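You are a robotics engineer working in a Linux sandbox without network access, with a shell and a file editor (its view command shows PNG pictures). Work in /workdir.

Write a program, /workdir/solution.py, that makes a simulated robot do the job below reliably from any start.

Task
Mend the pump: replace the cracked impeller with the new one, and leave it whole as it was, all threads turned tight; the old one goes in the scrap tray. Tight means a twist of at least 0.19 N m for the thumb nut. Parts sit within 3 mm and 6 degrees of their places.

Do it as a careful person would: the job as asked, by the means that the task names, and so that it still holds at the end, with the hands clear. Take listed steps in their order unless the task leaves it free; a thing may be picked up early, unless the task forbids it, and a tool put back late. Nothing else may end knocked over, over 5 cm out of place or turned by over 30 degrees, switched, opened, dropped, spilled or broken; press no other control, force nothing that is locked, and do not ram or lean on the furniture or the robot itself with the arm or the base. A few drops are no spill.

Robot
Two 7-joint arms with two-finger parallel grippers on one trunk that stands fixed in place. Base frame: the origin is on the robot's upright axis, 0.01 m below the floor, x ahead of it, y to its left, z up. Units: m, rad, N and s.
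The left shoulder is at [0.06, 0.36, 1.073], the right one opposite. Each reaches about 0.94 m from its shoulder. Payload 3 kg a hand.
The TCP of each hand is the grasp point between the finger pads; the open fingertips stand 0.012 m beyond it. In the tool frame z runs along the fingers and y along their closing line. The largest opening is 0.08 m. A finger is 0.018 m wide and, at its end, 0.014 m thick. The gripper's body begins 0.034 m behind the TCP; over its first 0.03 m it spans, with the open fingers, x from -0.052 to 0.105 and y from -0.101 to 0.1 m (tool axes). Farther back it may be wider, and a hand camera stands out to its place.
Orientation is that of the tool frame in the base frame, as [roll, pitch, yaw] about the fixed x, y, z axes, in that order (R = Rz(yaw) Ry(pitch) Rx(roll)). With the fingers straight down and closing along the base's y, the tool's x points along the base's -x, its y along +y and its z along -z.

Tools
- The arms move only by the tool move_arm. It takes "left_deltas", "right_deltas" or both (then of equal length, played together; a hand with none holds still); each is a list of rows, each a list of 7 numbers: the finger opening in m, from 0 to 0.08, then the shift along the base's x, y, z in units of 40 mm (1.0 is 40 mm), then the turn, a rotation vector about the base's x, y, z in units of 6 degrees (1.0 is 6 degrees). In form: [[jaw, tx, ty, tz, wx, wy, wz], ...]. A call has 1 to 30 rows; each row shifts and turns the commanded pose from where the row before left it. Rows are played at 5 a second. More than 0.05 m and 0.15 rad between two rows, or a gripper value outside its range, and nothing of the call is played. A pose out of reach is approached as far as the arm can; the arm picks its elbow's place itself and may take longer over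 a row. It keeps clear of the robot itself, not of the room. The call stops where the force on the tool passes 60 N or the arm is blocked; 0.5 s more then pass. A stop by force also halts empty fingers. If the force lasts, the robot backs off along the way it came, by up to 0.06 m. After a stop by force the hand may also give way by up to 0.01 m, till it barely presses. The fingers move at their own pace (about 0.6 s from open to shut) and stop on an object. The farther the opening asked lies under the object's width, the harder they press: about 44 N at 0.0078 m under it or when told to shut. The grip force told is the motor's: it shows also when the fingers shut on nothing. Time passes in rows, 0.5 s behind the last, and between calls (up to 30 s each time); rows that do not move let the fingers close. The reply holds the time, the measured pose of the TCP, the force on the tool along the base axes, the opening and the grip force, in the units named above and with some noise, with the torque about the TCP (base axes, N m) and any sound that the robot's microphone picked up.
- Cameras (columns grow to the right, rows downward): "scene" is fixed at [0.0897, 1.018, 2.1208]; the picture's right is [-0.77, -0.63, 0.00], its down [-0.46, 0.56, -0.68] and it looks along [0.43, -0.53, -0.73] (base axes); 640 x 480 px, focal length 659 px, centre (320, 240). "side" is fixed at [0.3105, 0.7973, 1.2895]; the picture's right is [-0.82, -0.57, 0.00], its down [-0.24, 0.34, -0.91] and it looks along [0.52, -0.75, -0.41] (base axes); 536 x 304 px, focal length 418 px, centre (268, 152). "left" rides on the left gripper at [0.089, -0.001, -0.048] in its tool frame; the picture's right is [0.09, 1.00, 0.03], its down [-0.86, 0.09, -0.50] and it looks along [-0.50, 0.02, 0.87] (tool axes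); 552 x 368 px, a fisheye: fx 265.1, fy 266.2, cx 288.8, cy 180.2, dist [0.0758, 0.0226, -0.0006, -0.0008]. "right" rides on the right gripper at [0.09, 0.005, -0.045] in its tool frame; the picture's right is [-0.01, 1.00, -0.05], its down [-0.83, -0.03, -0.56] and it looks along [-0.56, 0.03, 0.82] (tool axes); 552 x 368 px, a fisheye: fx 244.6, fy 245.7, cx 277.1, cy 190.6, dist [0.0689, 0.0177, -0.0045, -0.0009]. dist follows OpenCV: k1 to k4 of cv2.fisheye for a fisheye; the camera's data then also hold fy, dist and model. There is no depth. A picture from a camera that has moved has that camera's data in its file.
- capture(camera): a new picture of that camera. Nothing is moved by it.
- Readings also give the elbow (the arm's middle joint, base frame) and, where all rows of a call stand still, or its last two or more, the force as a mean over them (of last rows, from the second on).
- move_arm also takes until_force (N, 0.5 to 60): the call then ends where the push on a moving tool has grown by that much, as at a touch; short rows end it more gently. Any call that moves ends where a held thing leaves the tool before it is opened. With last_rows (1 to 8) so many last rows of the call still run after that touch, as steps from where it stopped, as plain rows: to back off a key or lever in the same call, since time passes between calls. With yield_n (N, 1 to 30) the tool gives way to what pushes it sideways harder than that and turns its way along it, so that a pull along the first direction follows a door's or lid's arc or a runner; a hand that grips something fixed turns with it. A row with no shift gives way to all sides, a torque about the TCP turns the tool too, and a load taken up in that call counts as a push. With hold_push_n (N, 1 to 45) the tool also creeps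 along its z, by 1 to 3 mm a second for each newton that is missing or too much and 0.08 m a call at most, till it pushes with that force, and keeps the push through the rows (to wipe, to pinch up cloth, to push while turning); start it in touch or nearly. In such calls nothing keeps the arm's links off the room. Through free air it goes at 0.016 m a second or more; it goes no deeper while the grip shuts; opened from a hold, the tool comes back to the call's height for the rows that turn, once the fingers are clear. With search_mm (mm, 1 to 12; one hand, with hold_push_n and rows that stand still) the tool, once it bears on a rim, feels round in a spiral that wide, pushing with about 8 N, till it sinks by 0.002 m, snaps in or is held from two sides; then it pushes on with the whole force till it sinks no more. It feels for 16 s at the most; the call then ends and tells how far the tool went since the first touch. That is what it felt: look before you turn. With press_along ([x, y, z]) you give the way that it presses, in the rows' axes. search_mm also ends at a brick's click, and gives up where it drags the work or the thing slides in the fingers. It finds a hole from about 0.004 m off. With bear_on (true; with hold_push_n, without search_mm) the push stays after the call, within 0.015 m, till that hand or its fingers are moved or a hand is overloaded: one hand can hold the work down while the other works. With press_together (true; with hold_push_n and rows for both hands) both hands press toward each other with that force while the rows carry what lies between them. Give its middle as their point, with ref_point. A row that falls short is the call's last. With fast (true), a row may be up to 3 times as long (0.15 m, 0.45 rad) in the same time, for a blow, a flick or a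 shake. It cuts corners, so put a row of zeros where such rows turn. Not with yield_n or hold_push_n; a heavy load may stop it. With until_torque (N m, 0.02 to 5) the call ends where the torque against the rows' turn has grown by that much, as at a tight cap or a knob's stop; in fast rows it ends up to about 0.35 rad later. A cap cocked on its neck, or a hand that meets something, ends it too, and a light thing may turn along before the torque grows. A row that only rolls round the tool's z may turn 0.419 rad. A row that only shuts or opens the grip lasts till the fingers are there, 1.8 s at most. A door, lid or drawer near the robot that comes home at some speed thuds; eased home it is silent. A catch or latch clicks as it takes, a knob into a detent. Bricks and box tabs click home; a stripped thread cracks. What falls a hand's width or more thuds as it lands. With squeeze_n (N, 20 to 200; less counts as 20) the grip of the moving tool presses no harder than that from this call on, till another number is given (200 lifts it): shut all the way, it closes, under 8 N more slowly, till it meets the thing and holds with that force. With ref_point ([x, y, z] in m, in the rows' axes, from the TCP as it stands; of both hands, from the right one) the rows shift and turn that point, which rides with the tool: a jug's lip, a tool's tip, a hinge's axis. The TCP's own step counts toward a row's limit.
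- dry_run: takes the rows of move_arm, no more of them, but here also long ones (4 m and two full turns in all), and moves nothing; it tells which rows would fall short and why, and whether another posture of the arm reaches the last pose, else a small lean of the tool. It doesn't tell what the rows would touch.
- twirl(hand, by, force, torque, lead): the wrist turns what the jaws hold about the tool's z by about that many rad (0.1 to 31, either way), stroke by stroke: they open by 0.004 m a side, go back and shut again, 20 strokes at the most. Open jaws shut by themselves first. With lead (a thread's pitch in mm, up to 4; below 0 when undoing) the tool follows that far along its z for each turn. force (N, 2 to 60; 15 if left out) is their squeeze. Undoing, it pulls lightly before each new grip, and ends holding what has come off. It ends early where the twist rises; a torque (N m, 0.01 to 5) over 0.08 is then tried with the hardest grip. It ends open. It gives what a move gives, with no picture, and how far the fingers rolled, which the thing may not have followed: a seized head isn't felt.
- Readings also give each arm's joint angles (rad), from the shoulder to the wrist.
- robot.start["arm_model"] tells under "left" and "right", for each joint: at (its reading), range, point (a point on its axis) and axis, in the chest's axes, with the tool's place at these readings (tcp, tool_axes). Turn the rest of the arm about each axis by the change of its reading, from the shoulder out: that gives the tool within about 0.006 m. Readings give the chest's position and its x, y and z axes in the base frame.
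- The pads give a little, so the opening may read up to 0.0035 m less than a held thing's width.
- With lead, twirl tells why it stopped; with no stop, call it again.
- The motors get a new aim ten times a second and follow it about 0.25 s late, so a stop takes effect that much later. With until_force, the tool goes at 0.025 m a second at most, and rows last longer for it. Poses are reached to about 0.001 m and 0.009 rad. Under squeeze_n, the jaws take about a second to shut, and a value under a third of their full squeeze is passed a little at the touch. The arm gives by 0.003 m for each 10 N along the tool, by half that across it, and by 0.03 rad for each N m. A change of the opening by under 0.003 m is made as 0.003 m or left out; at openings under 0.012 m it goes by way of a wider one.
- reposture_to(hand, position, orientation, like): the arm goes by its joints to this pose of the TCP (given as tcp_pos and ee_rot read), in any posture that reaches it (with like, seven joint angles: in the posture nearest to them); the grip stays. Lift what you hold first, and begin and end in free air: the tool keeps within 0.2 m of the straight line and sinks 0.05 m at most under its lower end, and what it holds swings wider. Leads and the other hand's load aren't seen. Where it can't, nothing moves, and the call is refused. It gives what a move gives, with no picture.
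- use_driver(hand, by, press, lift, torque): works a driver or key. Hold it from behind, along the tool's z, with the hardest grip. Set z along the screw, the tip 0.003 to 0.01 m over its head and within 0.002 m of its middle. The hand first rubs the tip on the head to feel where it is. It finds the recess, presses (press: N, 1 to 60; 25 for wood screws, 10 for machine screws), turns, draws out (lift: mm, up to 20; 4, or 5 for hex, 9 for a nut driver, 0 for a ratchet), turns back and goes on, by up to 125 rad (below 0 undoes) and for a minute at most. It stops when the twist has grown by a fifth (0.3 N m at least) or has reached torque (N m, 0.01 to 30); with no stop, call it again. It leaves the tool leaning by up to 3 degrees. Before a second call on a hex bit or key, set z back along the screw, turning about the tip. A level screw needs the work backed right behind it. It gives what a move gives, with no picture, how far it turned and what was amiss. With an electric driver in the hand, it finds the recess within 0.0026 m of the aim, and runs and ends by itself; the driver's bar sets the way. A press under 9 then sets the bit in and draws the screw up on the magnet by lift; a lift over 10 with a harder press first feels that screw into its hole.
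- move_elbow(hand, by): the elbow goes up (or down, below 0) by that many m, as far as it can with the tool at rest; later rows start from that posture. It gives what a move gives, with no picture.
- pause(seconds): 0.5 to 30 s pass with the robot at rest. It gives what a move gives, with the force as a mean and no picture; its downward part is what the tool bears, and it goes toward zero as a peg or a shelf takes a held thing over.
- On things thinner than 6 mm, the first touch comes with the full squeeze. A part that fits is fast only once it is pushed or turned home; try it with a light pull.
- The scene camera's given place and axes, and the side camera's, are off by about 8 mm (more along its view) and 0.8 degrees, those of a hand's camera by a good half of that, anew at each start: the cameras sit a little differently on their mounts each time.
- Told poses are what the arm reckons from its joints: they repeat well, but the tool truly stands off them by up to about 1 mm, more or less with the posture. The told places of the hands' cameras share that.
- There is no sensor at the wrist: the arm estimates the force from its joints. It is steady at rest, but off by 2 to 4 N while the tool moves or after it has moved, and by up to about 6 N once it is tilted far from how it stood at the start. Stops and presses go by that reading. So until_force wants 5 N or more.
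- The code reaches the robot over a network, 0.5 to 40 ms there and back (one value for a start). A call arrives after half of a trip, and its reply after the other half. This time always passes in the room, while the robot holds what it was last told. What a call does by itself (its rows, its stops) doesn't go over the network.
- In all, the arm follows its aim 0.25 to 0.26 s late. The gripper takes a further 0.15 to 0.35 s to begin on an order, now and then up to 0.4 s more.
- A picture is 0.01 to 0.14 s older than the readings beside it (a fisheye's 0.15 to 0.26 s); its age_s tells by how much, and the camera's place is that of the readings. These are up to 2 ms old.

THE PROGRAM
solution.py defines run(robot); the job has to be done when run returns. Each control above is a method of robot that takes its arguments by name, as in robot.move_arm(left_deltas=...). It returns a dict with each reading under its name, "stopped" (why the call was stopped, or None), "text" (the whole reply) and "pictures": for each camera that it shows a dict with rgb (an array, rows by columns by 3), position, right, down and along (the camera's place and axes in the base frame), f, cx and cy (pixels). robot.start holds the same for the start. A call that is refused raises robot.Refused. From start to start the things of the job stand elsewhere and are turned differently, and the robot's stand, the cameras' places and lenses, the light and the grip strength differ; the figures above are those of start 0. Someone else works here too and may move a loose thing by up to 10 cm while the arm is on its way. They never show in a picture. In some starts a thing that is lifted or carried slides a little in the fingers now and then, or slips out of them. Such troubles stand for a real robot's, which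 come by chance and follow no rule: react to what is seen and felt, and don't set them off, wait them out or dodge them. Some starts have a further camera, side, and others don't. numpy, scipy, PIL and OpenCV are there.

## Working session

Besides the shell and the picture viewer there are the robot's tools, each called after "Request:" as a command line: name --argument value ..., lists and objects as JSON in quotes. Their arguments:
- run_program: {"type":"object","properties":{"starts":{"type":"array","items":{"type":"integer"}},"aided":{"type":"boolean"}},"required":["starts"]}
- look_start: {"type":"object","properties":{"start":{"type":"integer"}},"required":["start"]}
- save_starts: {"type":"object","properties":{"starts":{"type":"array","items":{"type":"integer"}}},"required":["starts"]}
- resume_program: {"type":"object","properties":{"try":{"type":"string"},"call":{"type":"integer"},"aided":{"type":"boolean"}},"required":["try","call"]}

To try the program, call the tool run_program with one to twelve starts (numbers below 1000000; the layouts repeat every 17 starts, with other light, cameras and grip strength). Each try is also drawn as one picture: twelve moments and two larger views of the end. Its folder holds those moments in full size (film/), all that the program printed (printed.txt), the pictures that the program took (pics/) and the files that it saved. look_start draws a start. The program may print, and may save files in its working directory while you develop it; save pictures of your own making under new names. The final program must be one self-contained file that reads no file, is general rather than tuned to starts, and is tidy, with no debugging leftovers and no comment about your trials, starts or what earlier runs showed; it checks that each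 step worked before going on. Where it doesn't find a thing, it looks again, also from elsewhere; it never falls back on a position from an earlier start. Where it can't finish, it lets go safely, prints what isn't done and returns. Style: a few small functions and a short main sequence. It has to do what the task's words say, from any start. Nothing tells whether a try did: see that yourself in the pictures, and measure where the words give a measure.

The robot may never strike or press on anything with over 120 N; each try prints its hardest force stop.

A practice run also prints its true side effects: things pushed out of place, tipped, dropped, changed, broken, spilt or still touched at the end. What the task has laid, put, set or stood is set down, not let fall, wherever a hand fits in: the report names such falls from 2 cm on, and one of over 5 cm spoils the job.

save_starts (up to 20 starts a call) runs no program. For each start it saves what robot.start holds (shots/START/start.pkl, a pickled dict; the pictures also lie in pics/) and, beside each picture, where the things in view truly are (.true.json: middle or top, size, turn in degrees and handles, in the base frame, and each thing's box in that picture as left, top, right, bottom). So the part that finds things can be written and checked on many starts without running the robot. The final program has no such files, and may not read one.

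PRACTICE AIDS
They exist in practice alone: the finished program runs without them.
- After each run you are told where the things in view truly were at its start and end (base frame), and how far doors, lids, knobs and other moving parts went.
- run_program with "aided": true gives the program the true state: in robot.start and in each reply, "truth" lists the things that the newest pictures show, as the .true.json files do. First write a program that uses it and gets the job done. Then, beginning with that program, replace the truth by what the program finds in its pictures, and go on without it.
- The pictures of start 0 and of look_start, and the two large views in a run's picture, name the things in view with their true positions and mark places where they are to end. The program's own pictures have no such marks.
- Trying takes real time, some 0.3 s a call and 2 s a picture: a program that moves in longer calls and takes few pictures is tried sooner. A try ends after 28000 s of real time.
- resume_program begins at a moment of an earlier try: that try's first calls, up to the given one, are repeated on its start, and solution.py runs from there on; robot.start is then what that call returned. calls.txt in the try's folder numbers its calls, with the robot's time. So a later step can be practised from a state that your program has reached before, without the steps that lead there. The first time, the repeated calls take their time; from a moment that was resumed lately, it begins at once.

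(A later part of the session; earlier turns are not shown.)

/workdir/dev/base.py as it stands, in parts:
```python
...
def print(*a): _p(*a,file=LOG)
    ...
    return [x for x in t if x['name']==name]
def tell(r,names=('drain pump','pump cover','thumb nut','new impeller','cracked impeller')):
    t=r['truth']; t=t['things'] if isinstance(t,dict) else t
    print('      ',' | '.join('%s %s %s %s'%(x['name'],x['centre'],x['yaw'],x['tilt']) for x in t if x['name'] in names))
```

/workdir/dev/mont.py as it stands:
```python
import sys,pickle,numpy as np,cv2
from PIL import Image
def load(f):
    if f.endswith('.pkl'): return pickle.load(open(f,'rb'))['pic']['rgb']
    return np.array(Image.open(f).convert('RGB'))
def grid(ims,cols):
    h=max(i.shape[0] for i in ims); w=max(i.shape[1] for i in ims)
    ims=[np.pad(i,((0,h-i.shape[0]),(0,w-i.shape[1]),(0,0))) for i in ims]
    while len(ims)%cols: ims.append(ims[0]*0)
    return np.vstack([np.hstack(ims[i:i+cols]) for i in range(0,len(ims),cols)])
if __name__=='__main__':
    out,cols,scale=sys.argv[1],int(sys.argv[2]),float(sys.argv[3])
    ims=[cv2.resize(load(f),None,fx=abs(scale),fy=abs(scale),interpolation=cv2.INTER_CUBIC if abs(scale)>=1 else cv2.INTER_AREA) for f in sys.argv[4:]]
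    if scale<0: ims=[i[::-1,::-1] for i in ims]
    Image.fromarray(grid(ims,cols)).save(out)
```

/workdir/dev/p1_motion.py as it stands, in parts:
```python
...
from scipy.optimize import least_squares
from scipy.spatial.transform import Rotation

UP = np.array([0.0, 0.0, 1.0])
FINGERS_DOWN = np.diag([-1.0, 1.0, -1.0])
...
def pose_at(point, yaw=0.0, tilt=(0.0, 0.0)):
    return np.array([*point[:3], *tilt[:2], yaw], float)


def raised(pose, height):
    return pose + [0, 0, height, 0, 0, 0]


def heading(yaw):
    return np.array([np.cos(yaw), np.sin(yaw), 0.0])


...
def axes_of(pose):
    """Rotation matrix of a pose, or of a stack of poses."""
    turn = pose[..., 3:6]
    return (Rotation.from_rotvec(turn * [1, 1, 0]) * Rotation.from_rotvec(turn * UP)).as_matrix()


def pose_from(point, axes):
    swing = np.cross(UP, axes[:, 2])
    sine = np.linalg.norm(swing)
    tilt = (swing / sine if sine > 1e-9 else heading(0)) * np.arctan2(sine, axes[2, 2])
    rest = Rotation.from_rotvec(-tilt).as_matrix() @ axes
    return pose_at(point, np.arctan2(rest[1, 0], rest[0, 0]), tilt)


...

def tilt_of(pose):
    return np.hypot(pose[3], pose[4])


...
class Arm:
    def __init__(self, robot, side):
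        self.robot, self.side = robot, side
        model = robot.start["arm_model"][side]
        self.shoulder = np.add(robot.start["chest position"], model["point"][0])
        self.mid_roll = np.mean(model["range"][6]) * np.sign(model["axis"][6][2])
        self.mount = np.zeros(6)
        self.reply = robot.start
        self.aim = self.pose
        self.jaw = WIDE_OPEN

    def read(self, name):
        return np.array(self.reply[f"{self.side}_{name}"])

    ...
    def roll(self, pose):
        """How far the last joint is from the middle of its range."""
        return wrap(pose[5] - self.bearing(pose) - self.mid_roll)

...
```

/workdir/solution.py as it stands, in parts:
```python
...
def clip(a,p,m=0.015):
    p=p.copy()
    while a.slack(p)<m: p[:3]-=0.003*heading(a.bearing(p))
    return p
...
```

View /workdir/v/a.png

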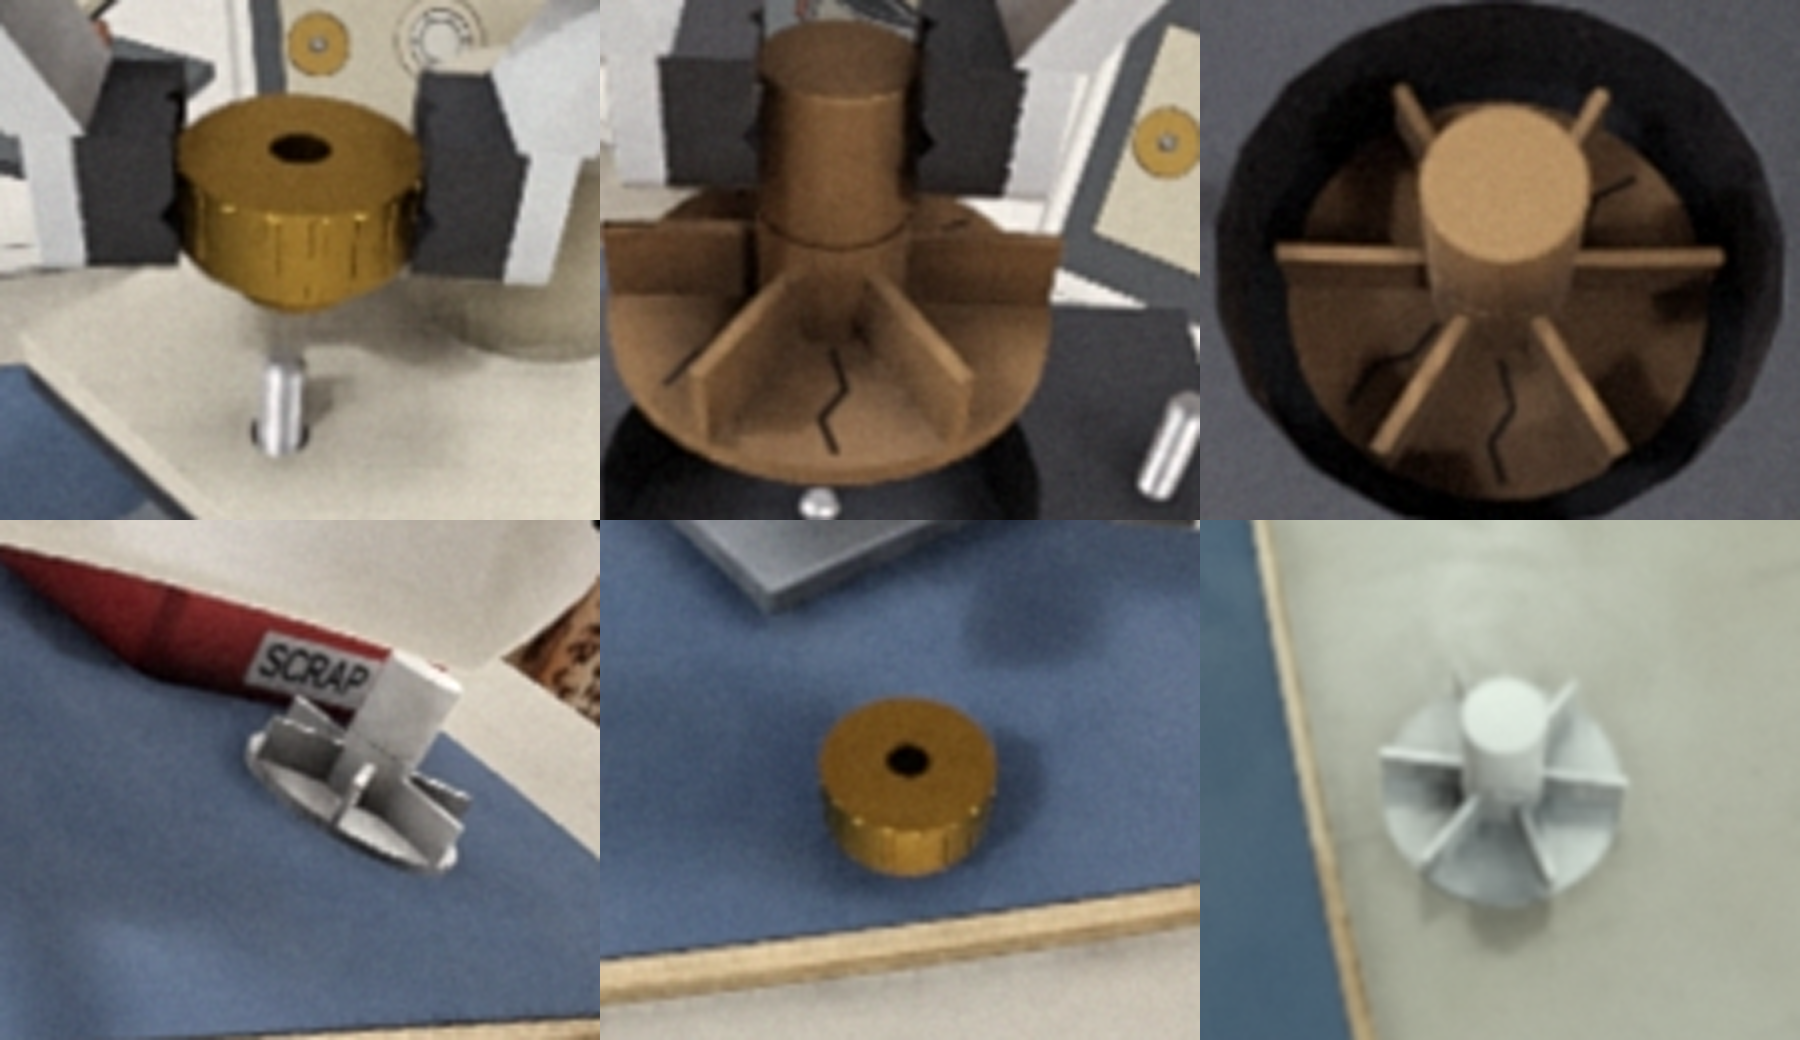

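```bash
cd /workdir && python - <<'E'
import re
s=open('dev/p1_motion.py').read()
s=s.replace("from scipy.spatial.transform import Rotation","from scipy.spatial import ConvexHull\nfrom scipy.spatial.transform import Rotation")
s=s.replace('''def tilt_of(pose):''','''def placed(points, pose):
    return points @ axes_of(pose).T + pose[:3]


def local(points, pose):
    return (points - pose[:3]) @ axes_of(pose)


def tilt_of(pose):''')
open('dev/p1_motion.py','w').write(s)
E
cat > dev/p2_vision.py <<'E'


# ---------------------------------------------------------------- shapes

class Solid:
    """A convex piece of a thing. A flat one stands for the rim of a face or of a hole."""

    def __init__(self, plan, low, high):
        self.plan, self.low, self.high = np.array(plan), low, high
        self.corners = np.array([[x, y, z] for z in {low, high} for x, y in plan])
        self.planes = np.unique(ConvexHull(self.corners).equations.round(7), axis=0) if high > low else None

    def hides(self, points, eye):
        if self.planes is None:
            return np.zeros(len(points), bool)
        start = points @ self.planes[:, :3].T + self.planes[:, 3] + 1e-4
        slope = (eye - points) @ self.planes[:, :3].T + 1e-12
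        enter = np.where(slope < 0, -start / slope, 0).max(axis=1)
        leave = np.where(slope > 0, -start / slope, 1).min(axis=1)
        return enter < leave

    def outline(self, eye):
        """Points of the outline as seen from the eye, and the outline's direction at each."""
        rays = local(self.corners, pose_from(eye, Rotation.align_vectors(
            self.corners.mean(axis=0) - eye, -UP)[0].as_matrix()))
        ring = self.corners[cv2.convexHull(np.float32(rays[:, :2] / rays[:, 2:]), returnPoints=False)[:, 0]]
        sides = np.roll(ring, -1, axis=0) - ring
        ends = np.cumsum(np.linalg.norm(sides, axis=1))
        way = np.linspace(0, ends[-1], int(160 * np.sqrt(ends[-1])) + 2)[1:-1]
        side = np.searchsorted(ends, way)
        along = sides[side] / np.linalg.norm(sides[side], axis=1, keepdims=True)
        return ring[side] + sides[side] - along * (ends[side] - way)[:, None], along


def drum(radius, low, high, x=0.0):
    return Solid([(radius * heading(a))[:2] + [x, 0] for a in np.radians(np.arange(0, 360, 10))], low, high)


def block(length, width, low, high, x=0.0, y=0.0):
    return Solid(np.array([[-1, -1], [1, -1], [1, 1], [-1, 1]]) * [length / 2, width / 2] + [x, y], low, high)


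# ---------------------------------------------------------------- pictures

class View:
    """A picture of a hand's fisheye camera."""

    def __init__(self, picture, hand, opening, mount):
        self.picture, self.hand, self.mount = picture, hand, mount
        self.fingers = [block(0.024, 0.02, -0.014, 0.05, y=side * (opening / 2 + 0.009)) for side in (-1, 1)]
        rgb = cv2.GaussianBlur(np.float32(picture["rgb"]), (0, 0), 0.7)
        light, dull = rgb.max(axis=2), rgb.min(axis=2)
        pale = (dull > 0.72 * light) & (dull > np.percentile(dull, 70))
        self.rgb = rgb / np.median(rgb[pale], axis=0)

    def eye(self, mount=None):
        return self.picture["position"] + axes_of(self.hand) @ (self.mount if mount is None else mount)[:3]

    def project(self, points, mount=None):
        lens, mount = self.picture, self.mount if mount is None else mount
        turn = Rotation.from_rotvec(axes_of(self.hand) @ mount[3:])
        rays = (points - self.eye(mount)) @ turn.apply([lens["right"], lens["down"], lens["along"]]).T
        aside = np.hypot(rays[..., :1], rays[..., 1:2]) + 1e-12
        angle = np.minimum(np.arctan2(aside, rays[..., 2:]), 1.5)
        bent = angle * np.polyval([*lens["dist"][::-1], 1], angle ** 2)
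        return rays[..., :2] * bent / aside * [lens["f"], lens["fy"]] + [lens["cx"], lens["cy"]]

    def sample(self, pixels):
        return cv2.remap(self.rgb, np.float32(pixels), None, cv2.INTER_CUBIC, borderMode=cv2.BORDER_REPLICATE)

    def shows(self, points):
        pixels = self.project(points)
        inside = np.all((pixels > 3) & (pixels < np.subtract(self.rgb.shape[1::-1], 4)), axis=-1)
        points, eye = local(points, self.hand), local(self.eye(), self.hand)
        return inside & ~np.any([finger.hides(points, eye) for finger in self.fingers], axis=0)

    def edges_near(self, points, along, span):
        """For points of an outline: the likeliest edge within span pixels, its normal, and whether there is one."""
        pixels = self.project(points)
        along = self.project(points + 1e-4 * along) - pixels
        along /= np.linalg.norm(along, axis=1, keepdims=True) + 1e-12
        normal = along[:, ::-1] * [1, -1]
        steps = np.arange(-span - 0.75, span + 0.8, 0.25)
        across = pixels[:, None] + normal[:, None] * steps[:, None]
        profile = np.mean([self.sample(across + along[:, None] * k) for k in (-1.5, 0, 1.5)], axis=0)
        slope = np.linalg.norm(profile[:, 4:] - profile[:, :-4], axis=2) / (profile.mean(axis=(1, 2))[:, None] + 0.3)
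        peak = (slope[:, 1:-1] > slope[:, 2:]) & (slope[:, 1:-1] >= slope[:, :-2]) & (slope[:, 1:-1] > 0.02)
        merit = peak * slope[:, 1:-1] * np.exp(-(steps[3:-3] / span) ** 2)
        return pixels + normal * steps[3:-3][merit.argmax(axis=1), None], normal, peak.any(axis=1)
E
cat > dev/lib.py <<'E'
import sys,pickle,glob
sys.path.insert(0,'/workdir/dev')
for _f in sorted(glob.glob('/workdir/dev/p[0-9]_*.py')): exec(compile(open(_f).read(),_f,'exec'))
from mont import grid
from PIL import Image
np.set_printoptions(precision=4,suppress=True,linewidth=170)
def loadv(f,mount=None):
    d=pickle.load(open(f,'rb'))
    pose=d['pose'] if 'pose' in d else pose_from(d['pos'],d['R']@FINGERS_DOWN)
    v=View(d['pic'],pose,float(d.get('width',0.08)),d.get('mount',np.zeros(6)) if mount is None else mount); v.truth=d.get('truth'); v.side=d.get('side'); v.d=d
    return v
def tr(v,name): return [t for t in v.truth if t['name']==name and 'centre' in t]
def tpose(t): return pose_at([*t['centre'][:2],t['foot_top_z'][0]],np.radians(t['yaw']))
def draw(v,sets,s=3,size=None,centre=None):
    im=cv2.resize(v.picture['rgb'],None,fx=s,fy=s,interpolation=cv2.INTER_CUBIC)
    for px,col in sets:
        for p in px: cv2.circle(im,tuple(int(round(q)) for q in (p+0.5)*s-0.5),1 if s>1.5 else 0,col,-1)
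    if size:
        c=((centre if centre is not None else sets[0][0].mean(0))*s).astype(int); w=int(size*s/2)
        im=np.pad(im,((w,w),(w,w),(0,0))); c=np.clip(c,0,np.array(im.shape[1::-1])-2*w); im=im[c[1]:c[1]+2*w,c[0]:c[0]+2*w]
    return im[::-1,::-1]
def save(ims,cols,f='v/a.png'): Image.fromarray(grid(ims,cols)).save(f)
E
cat > dev/cal1.py <<'E'
# free-dimension fit of the closed pump, to get the nominal shape
from lib import *
names='L W T tubeR bore tubeTop stud nutR nutLow nutTop hole'.split()
d0=np.array([.134,.083,.006,.0197,.014,.038,.052,.013,.011,.022,.003])
def shape(d):
    L,W,T,tr_,bo,tt,st,nr,nl,nt,ho=d
    return [block(L,W,0,T),drum(tr_,T,tt),drum(bo,tt,tt)]+[q for s in(-1,1) for q in(drum(nr,nl,nt,s*st),drum(ho,nt,nt,s*st))]
def boxes(d):
    L,W,T,tr_,bo,tt,st,nr,nl,nt,ho=d
    return np.array([[0,L/2,W/2,0,T],[0,tr_,tr_,T,tt],[0,bo,bo,tt,tt]]+[q for s in(-1,1) for q in([s*st,nr,nr,nl,nt],[s*st,ho,ho,nt,nt])])
def freefit(views,pose,d0,shape,boxes,sig_pose,sig_mount,sig_d,spans=(16,10,6,4,3,2,2),mount=np.zeros(6)):
    x0=np.r_[pose,mount,d0]; sig=np.r_[sig_pose,sig_mount,sig_d]; u=np.zeros(len(x0))
    for span in spans:
        x=x0+u*sig; S=shape(x[12:]); B=boxes(x[12:]); obs=[]
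        for v in views:
            v.mount=x[6:12]; eye=local(v.eye(),x[:6]); P=[];A=[];K=[]
            for k,s in enumerate(S):
                p,a=s.outline(eye); P.append(p);A.append(a);K+=[k]*len(p)
            P=np.vstack(P);A=np.vstack(A);K=np.array(K)
            ok=~np.any([s.hides(P,eye) for s in S],0)&v.shows(placed(P,x[:6])); P,A,K=P[ok],A[ok],K[ok]
            e,n,f=v.edges_near(placed(P,x[:6]),A@axes_of(x[:6]).T,span)
            b=B[K]; U=np.c_[(P[:,0]-b[:,0])/b[:,1],P[:,1]/b[:,2],(P[:,2]-b[:,3])/(b[:,4]-b[:,3]+1e-9)]
            obs.append((v,U[f],K[f],e[f],n[f]))
        def pts(x,U,K):
            b=boxes(x[12:])[K]; return placed(np.c_[b[:,0]+U[:,0]*b[:,1],U[:,1]*b[:,2],b[:,3]+U[:,2]*(b[:,4]-b[:,3])],x[:6])
        def res(u):
            x=x0+u*sig
            return np.concatenate([((v.project(pts(x,U,K),x[6:12])-e)*n).sum(1) for v,U,K,e,n in obs]+[u*.3])
        r=least_squares(res,u,loss='cauchy',f_scale=span/4,max_nfev=12); u=r.x
    x=x0+u*sig
    return x,r.fun[:-len(u)],[(v,v.project(pts(x,U,K),x[6:12]),e) for v,U,K,e,n in obs]
if __name__=='__main__':
    out={}
    for s in [0,1,2,3,4,5,7,8,10,12,13,16]:
        V=[loadv(f'runs/010_start{s}/pump{k}.pkl') for k in range(4)]
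        c=tr(V[0],'pump cover')[0]; p=tpose(c); sxy=c['size'][0]/.134; sz=tr(V[0],'drain pump')[0]['size'][2]/.098
        sc=np.array([sxy,sxy,sz,sxy,sxy,sz,sxy,sxy,sz,sz,sxy])
        x,r,o=freefit(V,p,d0*sc,shape,boxes,[.005,.005,0,0,0,.1],[.005]*3+[.01]*3,np.zeros(11),(16,10,6,4))
        x,r,o=freefit(V,x[:6],d0*sc,shape,boxes,[.005,.005,0,0,0,.1],[.005]*3+[.01]*3,np.ones(11)*.001,(5,3,2,2),x[6:12])
        np.set_printoptions(precision=2)
        print(s,'dxy',(x[:2]-p[:2])*1e3,'mount',x[6:12]*1e3,'med %.2f'%np.median(abs(r)),'\n    ',x[12:]/sc*1e3); out[s]=x
        if s==2: save([draw(v,[(a,(0,255,0)),(b,(255,0,0))],3,260) for v,a,b in o],2)
    pickle.dump(out,open('dev/cal1.pkl','wb'))
E
time python dev/cal1.py
```

```text
0 dxy [0.37 0.79] mount [ 1.39 -2.1   2.03  4.52  1.81 -0.24] med 0.24 
     [133.95  82.57   5.54  19.26  12.81  37.76  52.15  12.65  11.37  21.5    3.02]
1 dxy [0.   0.24] mount [ 0.51 -4.42  1.44  4.23 -0.3  13.34] med 0.24 
     [133.81  82.46   4.83  19.23  12.94  36.79  52.16  12.74  10.54  20.66   3.02]
2 dxy [-0.32  0.45] mount [-2.09 -1.79  4.26  1.12  0.72  3.58] med 0.25 
     [134.05  82.84   4.39  19.24  12.81  36.63  52.24  12.72  10.12  20.29   2.96]
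3 dxy [-0.19  0.08] mount [  5.58   4.71   0.64  -0.38   3.05 -25.46] med 0.23 
     [133.29  82.29   4.78  19.11  12.92  37.07  51.89  12.7   10.64  20.82   3.06]
4 dxy [-0.32 -0.79] mount [ -0.97  -0.52   5.84  12.65   2.19 -13.41] med 0.24 
     [134.29  82.57   5.42  19.29  13.04  37.71  52.31  12.78  11.16  21.53   3.03]
5 dxy [0.02 0.2 ] mount [ -1.46 -12.45   1.92  -0.9    4.38  98.38] med 0.23 
     [133.53  82.23   4.81  19.23  12.96  36.9   52.05  12.76  10.62  20.73   3.05]
7 dxy [ 0.77 -0.73] mount [  6.04 -22.34   4.9    9.96   1.62 297.38] med 0.23 
     [133.46  82.39   5.06  19.16  12.98  37.38  51.99  12.77  10.96  21.14   3.08]
8 dxy [0.2  0.07] mount [ 14.09 -34.62  -8.05  -7.33  -7.31 482.23] med 0.20 
     [133.61  82.36   4.94  19.22  13.05  36.79  52.12  12.8   10.68  20.74   3.1 ]
10 dxy [ 0.47 -1.48] mount [  0.82   0.33  -5.28  -1.52  -4.43 -13.43] med 0.24 
     [132.96  81.86   5.53  19.11  12.92  37.45  51.88  12.72  11.29  21.41   3.  ]
12 dxy [0.67 0.28] mount [ 4.78 -3.18  4.34  0.79  4.12 -0.35] med 0.23 
     [133.61  82.36   5.25  19.18  12.96  37.44  51.99  12.74  11.01  21.35   3.08]
13 dxy [0.7  0.41] mount [ -2.36   3.78  -2.77  -2.02   2.51 -11.99] med 0.23 
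     [134.18  82.58   5.63  19.29  13.02  37.69  52.23  12.82  11.4   21.64   3.1 ]
16 dxy [ 0.15 -0.88] mount [  7.82   4.17  -5.67   4.74  -3.53 -20.76] med 0.23 
     [133.72  82.56   4.99  19.24  12.95  37.11  52.14  12.73  10.65  20.98   3.03]
real	0m11.104s
user	0m20.121s
sys	0m0.141s
```

View /workdir/v/a.png

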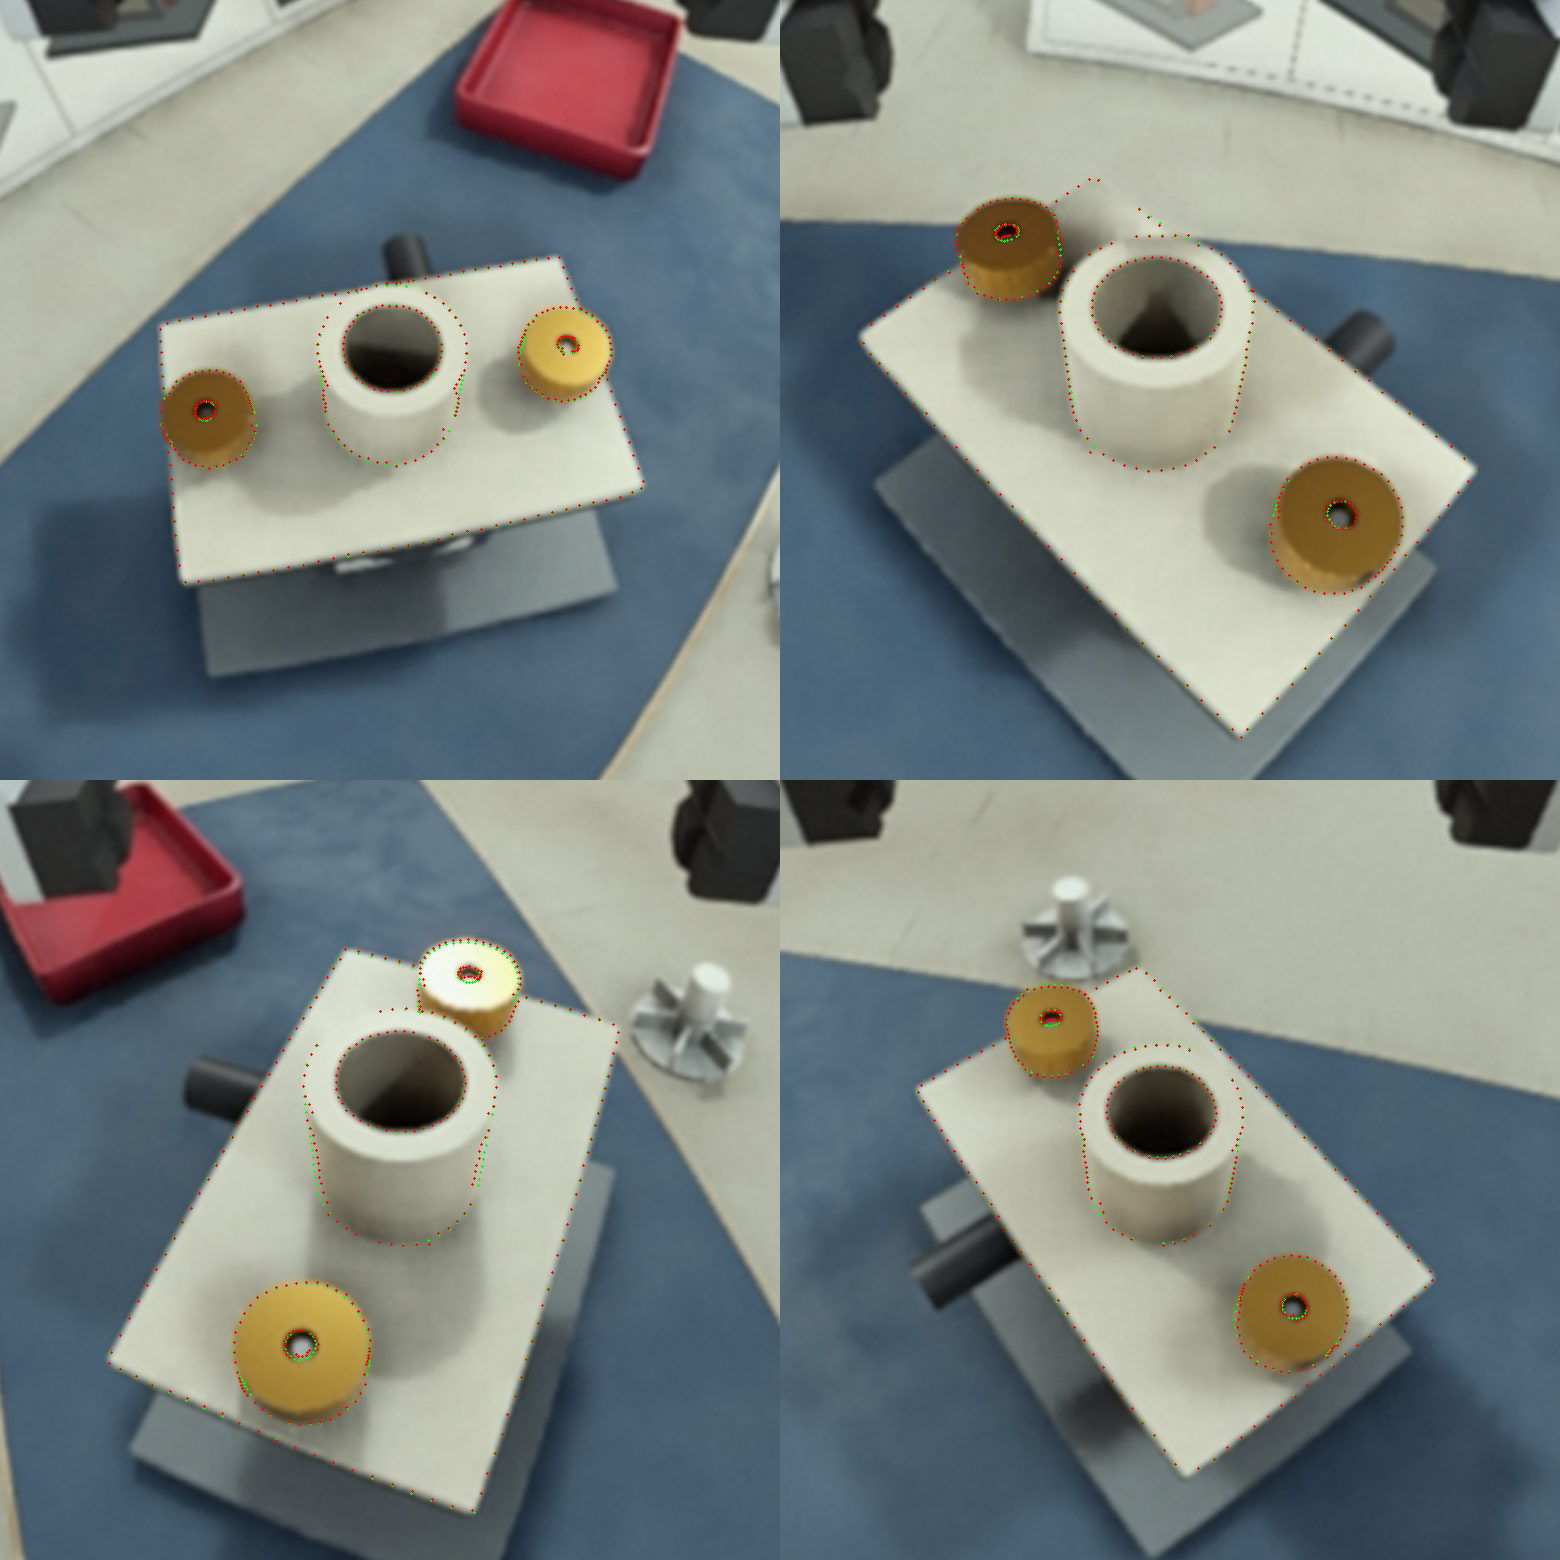

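```bash
cd /workdir && cat > dev/cal2.py <<'E'
# free-dimension fits of impeller and housing
from cal1 import *
import cal1
np.set_printoptions(precision=2)
dn=np.array([.1337,.0824,.0051,.0192,.01295,.0372,.0521,.01275,.0109,.0211,.00305])
def ish(d): R,t,r,H=d; return [drum(R,0,t),drum(r,.016,H),drum(r,H,H)]
def ibx(d): R,t,r,H=d; return np.array([[0,R,R,0,t],[0,r,r,.016,H],[0,r,r,H,H]])
ims=[];M={}
for s in [0,1,2,3,4,5,7,8,10,12,13,16]:
    V=[loadv(f'runs/010_start{s}/pump{k}.pkl') for k in range(4)]; side=V[0].side
    V.append(loadv(f'runs/010_start{s}/survey_{side}.pkl'))
    c=tr(V[0],'pump cover')[0]; p=raised(tpose(c),.0008); sxy=c['size'][0]/.134; sz=tr(V[0],'drain pump')[0]['size'][2]/.098
    sc=np.array([sxy,sxy,sz,sxy,sxy,sz,sxy,sxy,sz,sz,sxy])
    x,r,o=freefit(V,p,dn*sc,shape,boxes,[.005,.005,0,0,0,.02],[.005]*3+[.01]*3,np.zeros(11))
    M[s]=(side,x[6:12],sxy,sz)
    print(s,'mount',x[6:12]*1e3,'dyaw',np.degrees(x[5]-p[5]).round(2))
    W=[loadv(f'runs/010_start{s}/imp{k}.pkl') for k in range(3)]
    t=tr(W[0],'new impeller')[0]
    if W[0].side!=side or t['tilt']: continue
    sc=np.array([sxy,sz,sxy,sz]); q=tpose(t)
    y,r,o=freefit(W,q,np.array([.0275,.003,.009,.036])*sc,ish,ibx,[.005,.005,.002,0,0,0],np.zeros(6),np.ones(4)*.001,(4,3,2,2),x[6:12])
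    print('     imp',(y[:3]-q[:3])*1e3,y[12:]/sc*1e3,np.median(abs(r)).round(2))
    ims+=[draw(v,[(a,(0,255,0)),(b,(255,0,0))],4,90) for v,a,b in o[:2]]
save(ims,5); pickle.dump(M,open('dev/mounts.pkl','wb'))
def hsh(d):
    L,W,T,ch,st,sr,sh,BL,BW,b0,b1=d
    return [block(L,W,-T,0),drum(ch,0,0),drum(sr,0,sh,st),drum(sr,0,sh,-st)]
def hbx(d):
    L,W,T,ch,st,sr,sh,BL,BW,b0,b1=d
    return np.array([[0,L/2,W/2,-T,0],[0,ch,ch,0,0],[st,sr,sr,0,sh],[-st,sr,sr,0,sh]])
ims=[]
for s in (1,11):
    V=[loadv(f'runs/007_start{s}/{n}.pkl') for n in 'open1 open2 open3 empty2 empty3'.split()]
    t=tr(V[0],'cracked impeller')[0]; pm=tr(V[0],'drain pump')[0]; p=pose_at([*t['centre'][:2],pm['foot_top_z'][0]+.079],np.radians(pm['yaw'])); sxy=pm['size'][0]/.1575
    sc=np.array([sxy,sxy,1,sxy,sxy,sxy,1,sxy,sxy,1,1])
    x,r,o=freefit(V,p,np.array([.1337,.0824,.006,.033,.0521,.003,.018,.157,.129,-.079,-.073])*sc,hsh,hbx,[.005,.005,0,0,0,.02],[.005]*3+[.01]*3,np.ones(11)*.001,(8,6,4,3,2,2),M[1][1] if s==1 else np.zeros(6))
    print(s,(x[:6]-p)*1e3,x[6:12]*1e3,x[12:]/sc*1e3,np.median(abs(r)))
    B=block(.1575*sxy,.129*sxy,-.079,-.073,y=0.0)
    ims+=[draw(v,[(a,(0,255,0)),(b,(255,0,0)),(v.project(placed(B.outline(local(v.eye(),x[:6]))[0],x[:6])),(255,255,0))],2,300) for v,a,b in o[::2]]
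save(ims,3,'v/b.png')
E
python dev/cal2.py
```

```text
0 mount [ 1.43 -2.97  2.17  4.49  1.2   9.74] dyaw -0.29
     imp [0.05 0.95 1.29] [27.83  1.3   8.77 34.11] 0.23
1 mount [ 0.89 -2.78  2.75  3.88  1.69 -3.22] dyaw -0.45
     imp [ 0.47 -0.42  1.26] [27.62  2.26  8.87 34.42] 0.28
2 mount [-1.92 -0.7   5.4   0.84  0.35 -8.16] dyaw 0.49
     imp [-0.56  0.29  3.19] [27.64  0.88  8.7  32.3 ] 0.25
3 mount [ 5.17  2.75  1.97 -0.47  1.75 -0.77] dyaw -0.2
4 mount [-0.9  -1.45  5.57 10.63  0.82  0.19] dyaw 0.01
5 mount [-1.97 -2.75  3.05 -0.95  3.06 -8.72] dyaw -0.35
7 mount [ 1.73  1.84  5.75 10.04 -0.76  1.78] dyaw 0.17
     imp [-0.52 -1.11  3.87] [27.58 -0.57  8.77 31.87] 0.26
8 mount [ 4.94  4.54 -6.87 -6.99 -4.9  -3.42] dyaw -0.24
     imp [ 0.16 -0.24  2.42] [27.67  0.62  8.7  32.87] 0.26
10 mount [ 0.36 -1.12 -4.28 -1.56 -5.68  3.13] dyaw -0.29
     imp [ 0.4  -1.41  1.58] [27.6   1.49  8.74 33.77] 0.23
12 mount [ 4.66 -3.74  5.06  0.03  4.11  8.05] dyaw 0.71
13 mount [-2.17  3.05 -2.95 -2.1   1.97 -3.74] dyaw -0.06
16 mount [ 7.92  2.03 -4.8   3.98 -2.96  4.58] dyaw 0.41
     imp [-0.03 -1.22  0.51] [27.53  2.67  8.87 34.96] 0.24
1 [ 0.15 -0.35  0.    0.    0.   -6.17] [ 0.51 -3.03  3.39  7.14  4.75 -6.6 ] [132.94  82.34   4.53  33.14  52.06   2.78  18.02 157.   129.   -79.   -73.  ] 0.28237222324996
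11 [ 0.24 -0.16  0.    0.    0.    1.38] [ 2.4  -0.51 -4.07  2.75 -6.61 14.54] [134.51  83.06   4.87  33.48  52.49   2.93  17.88 157.   129.   -79.   -73.  ] 0.2717670454078578
```

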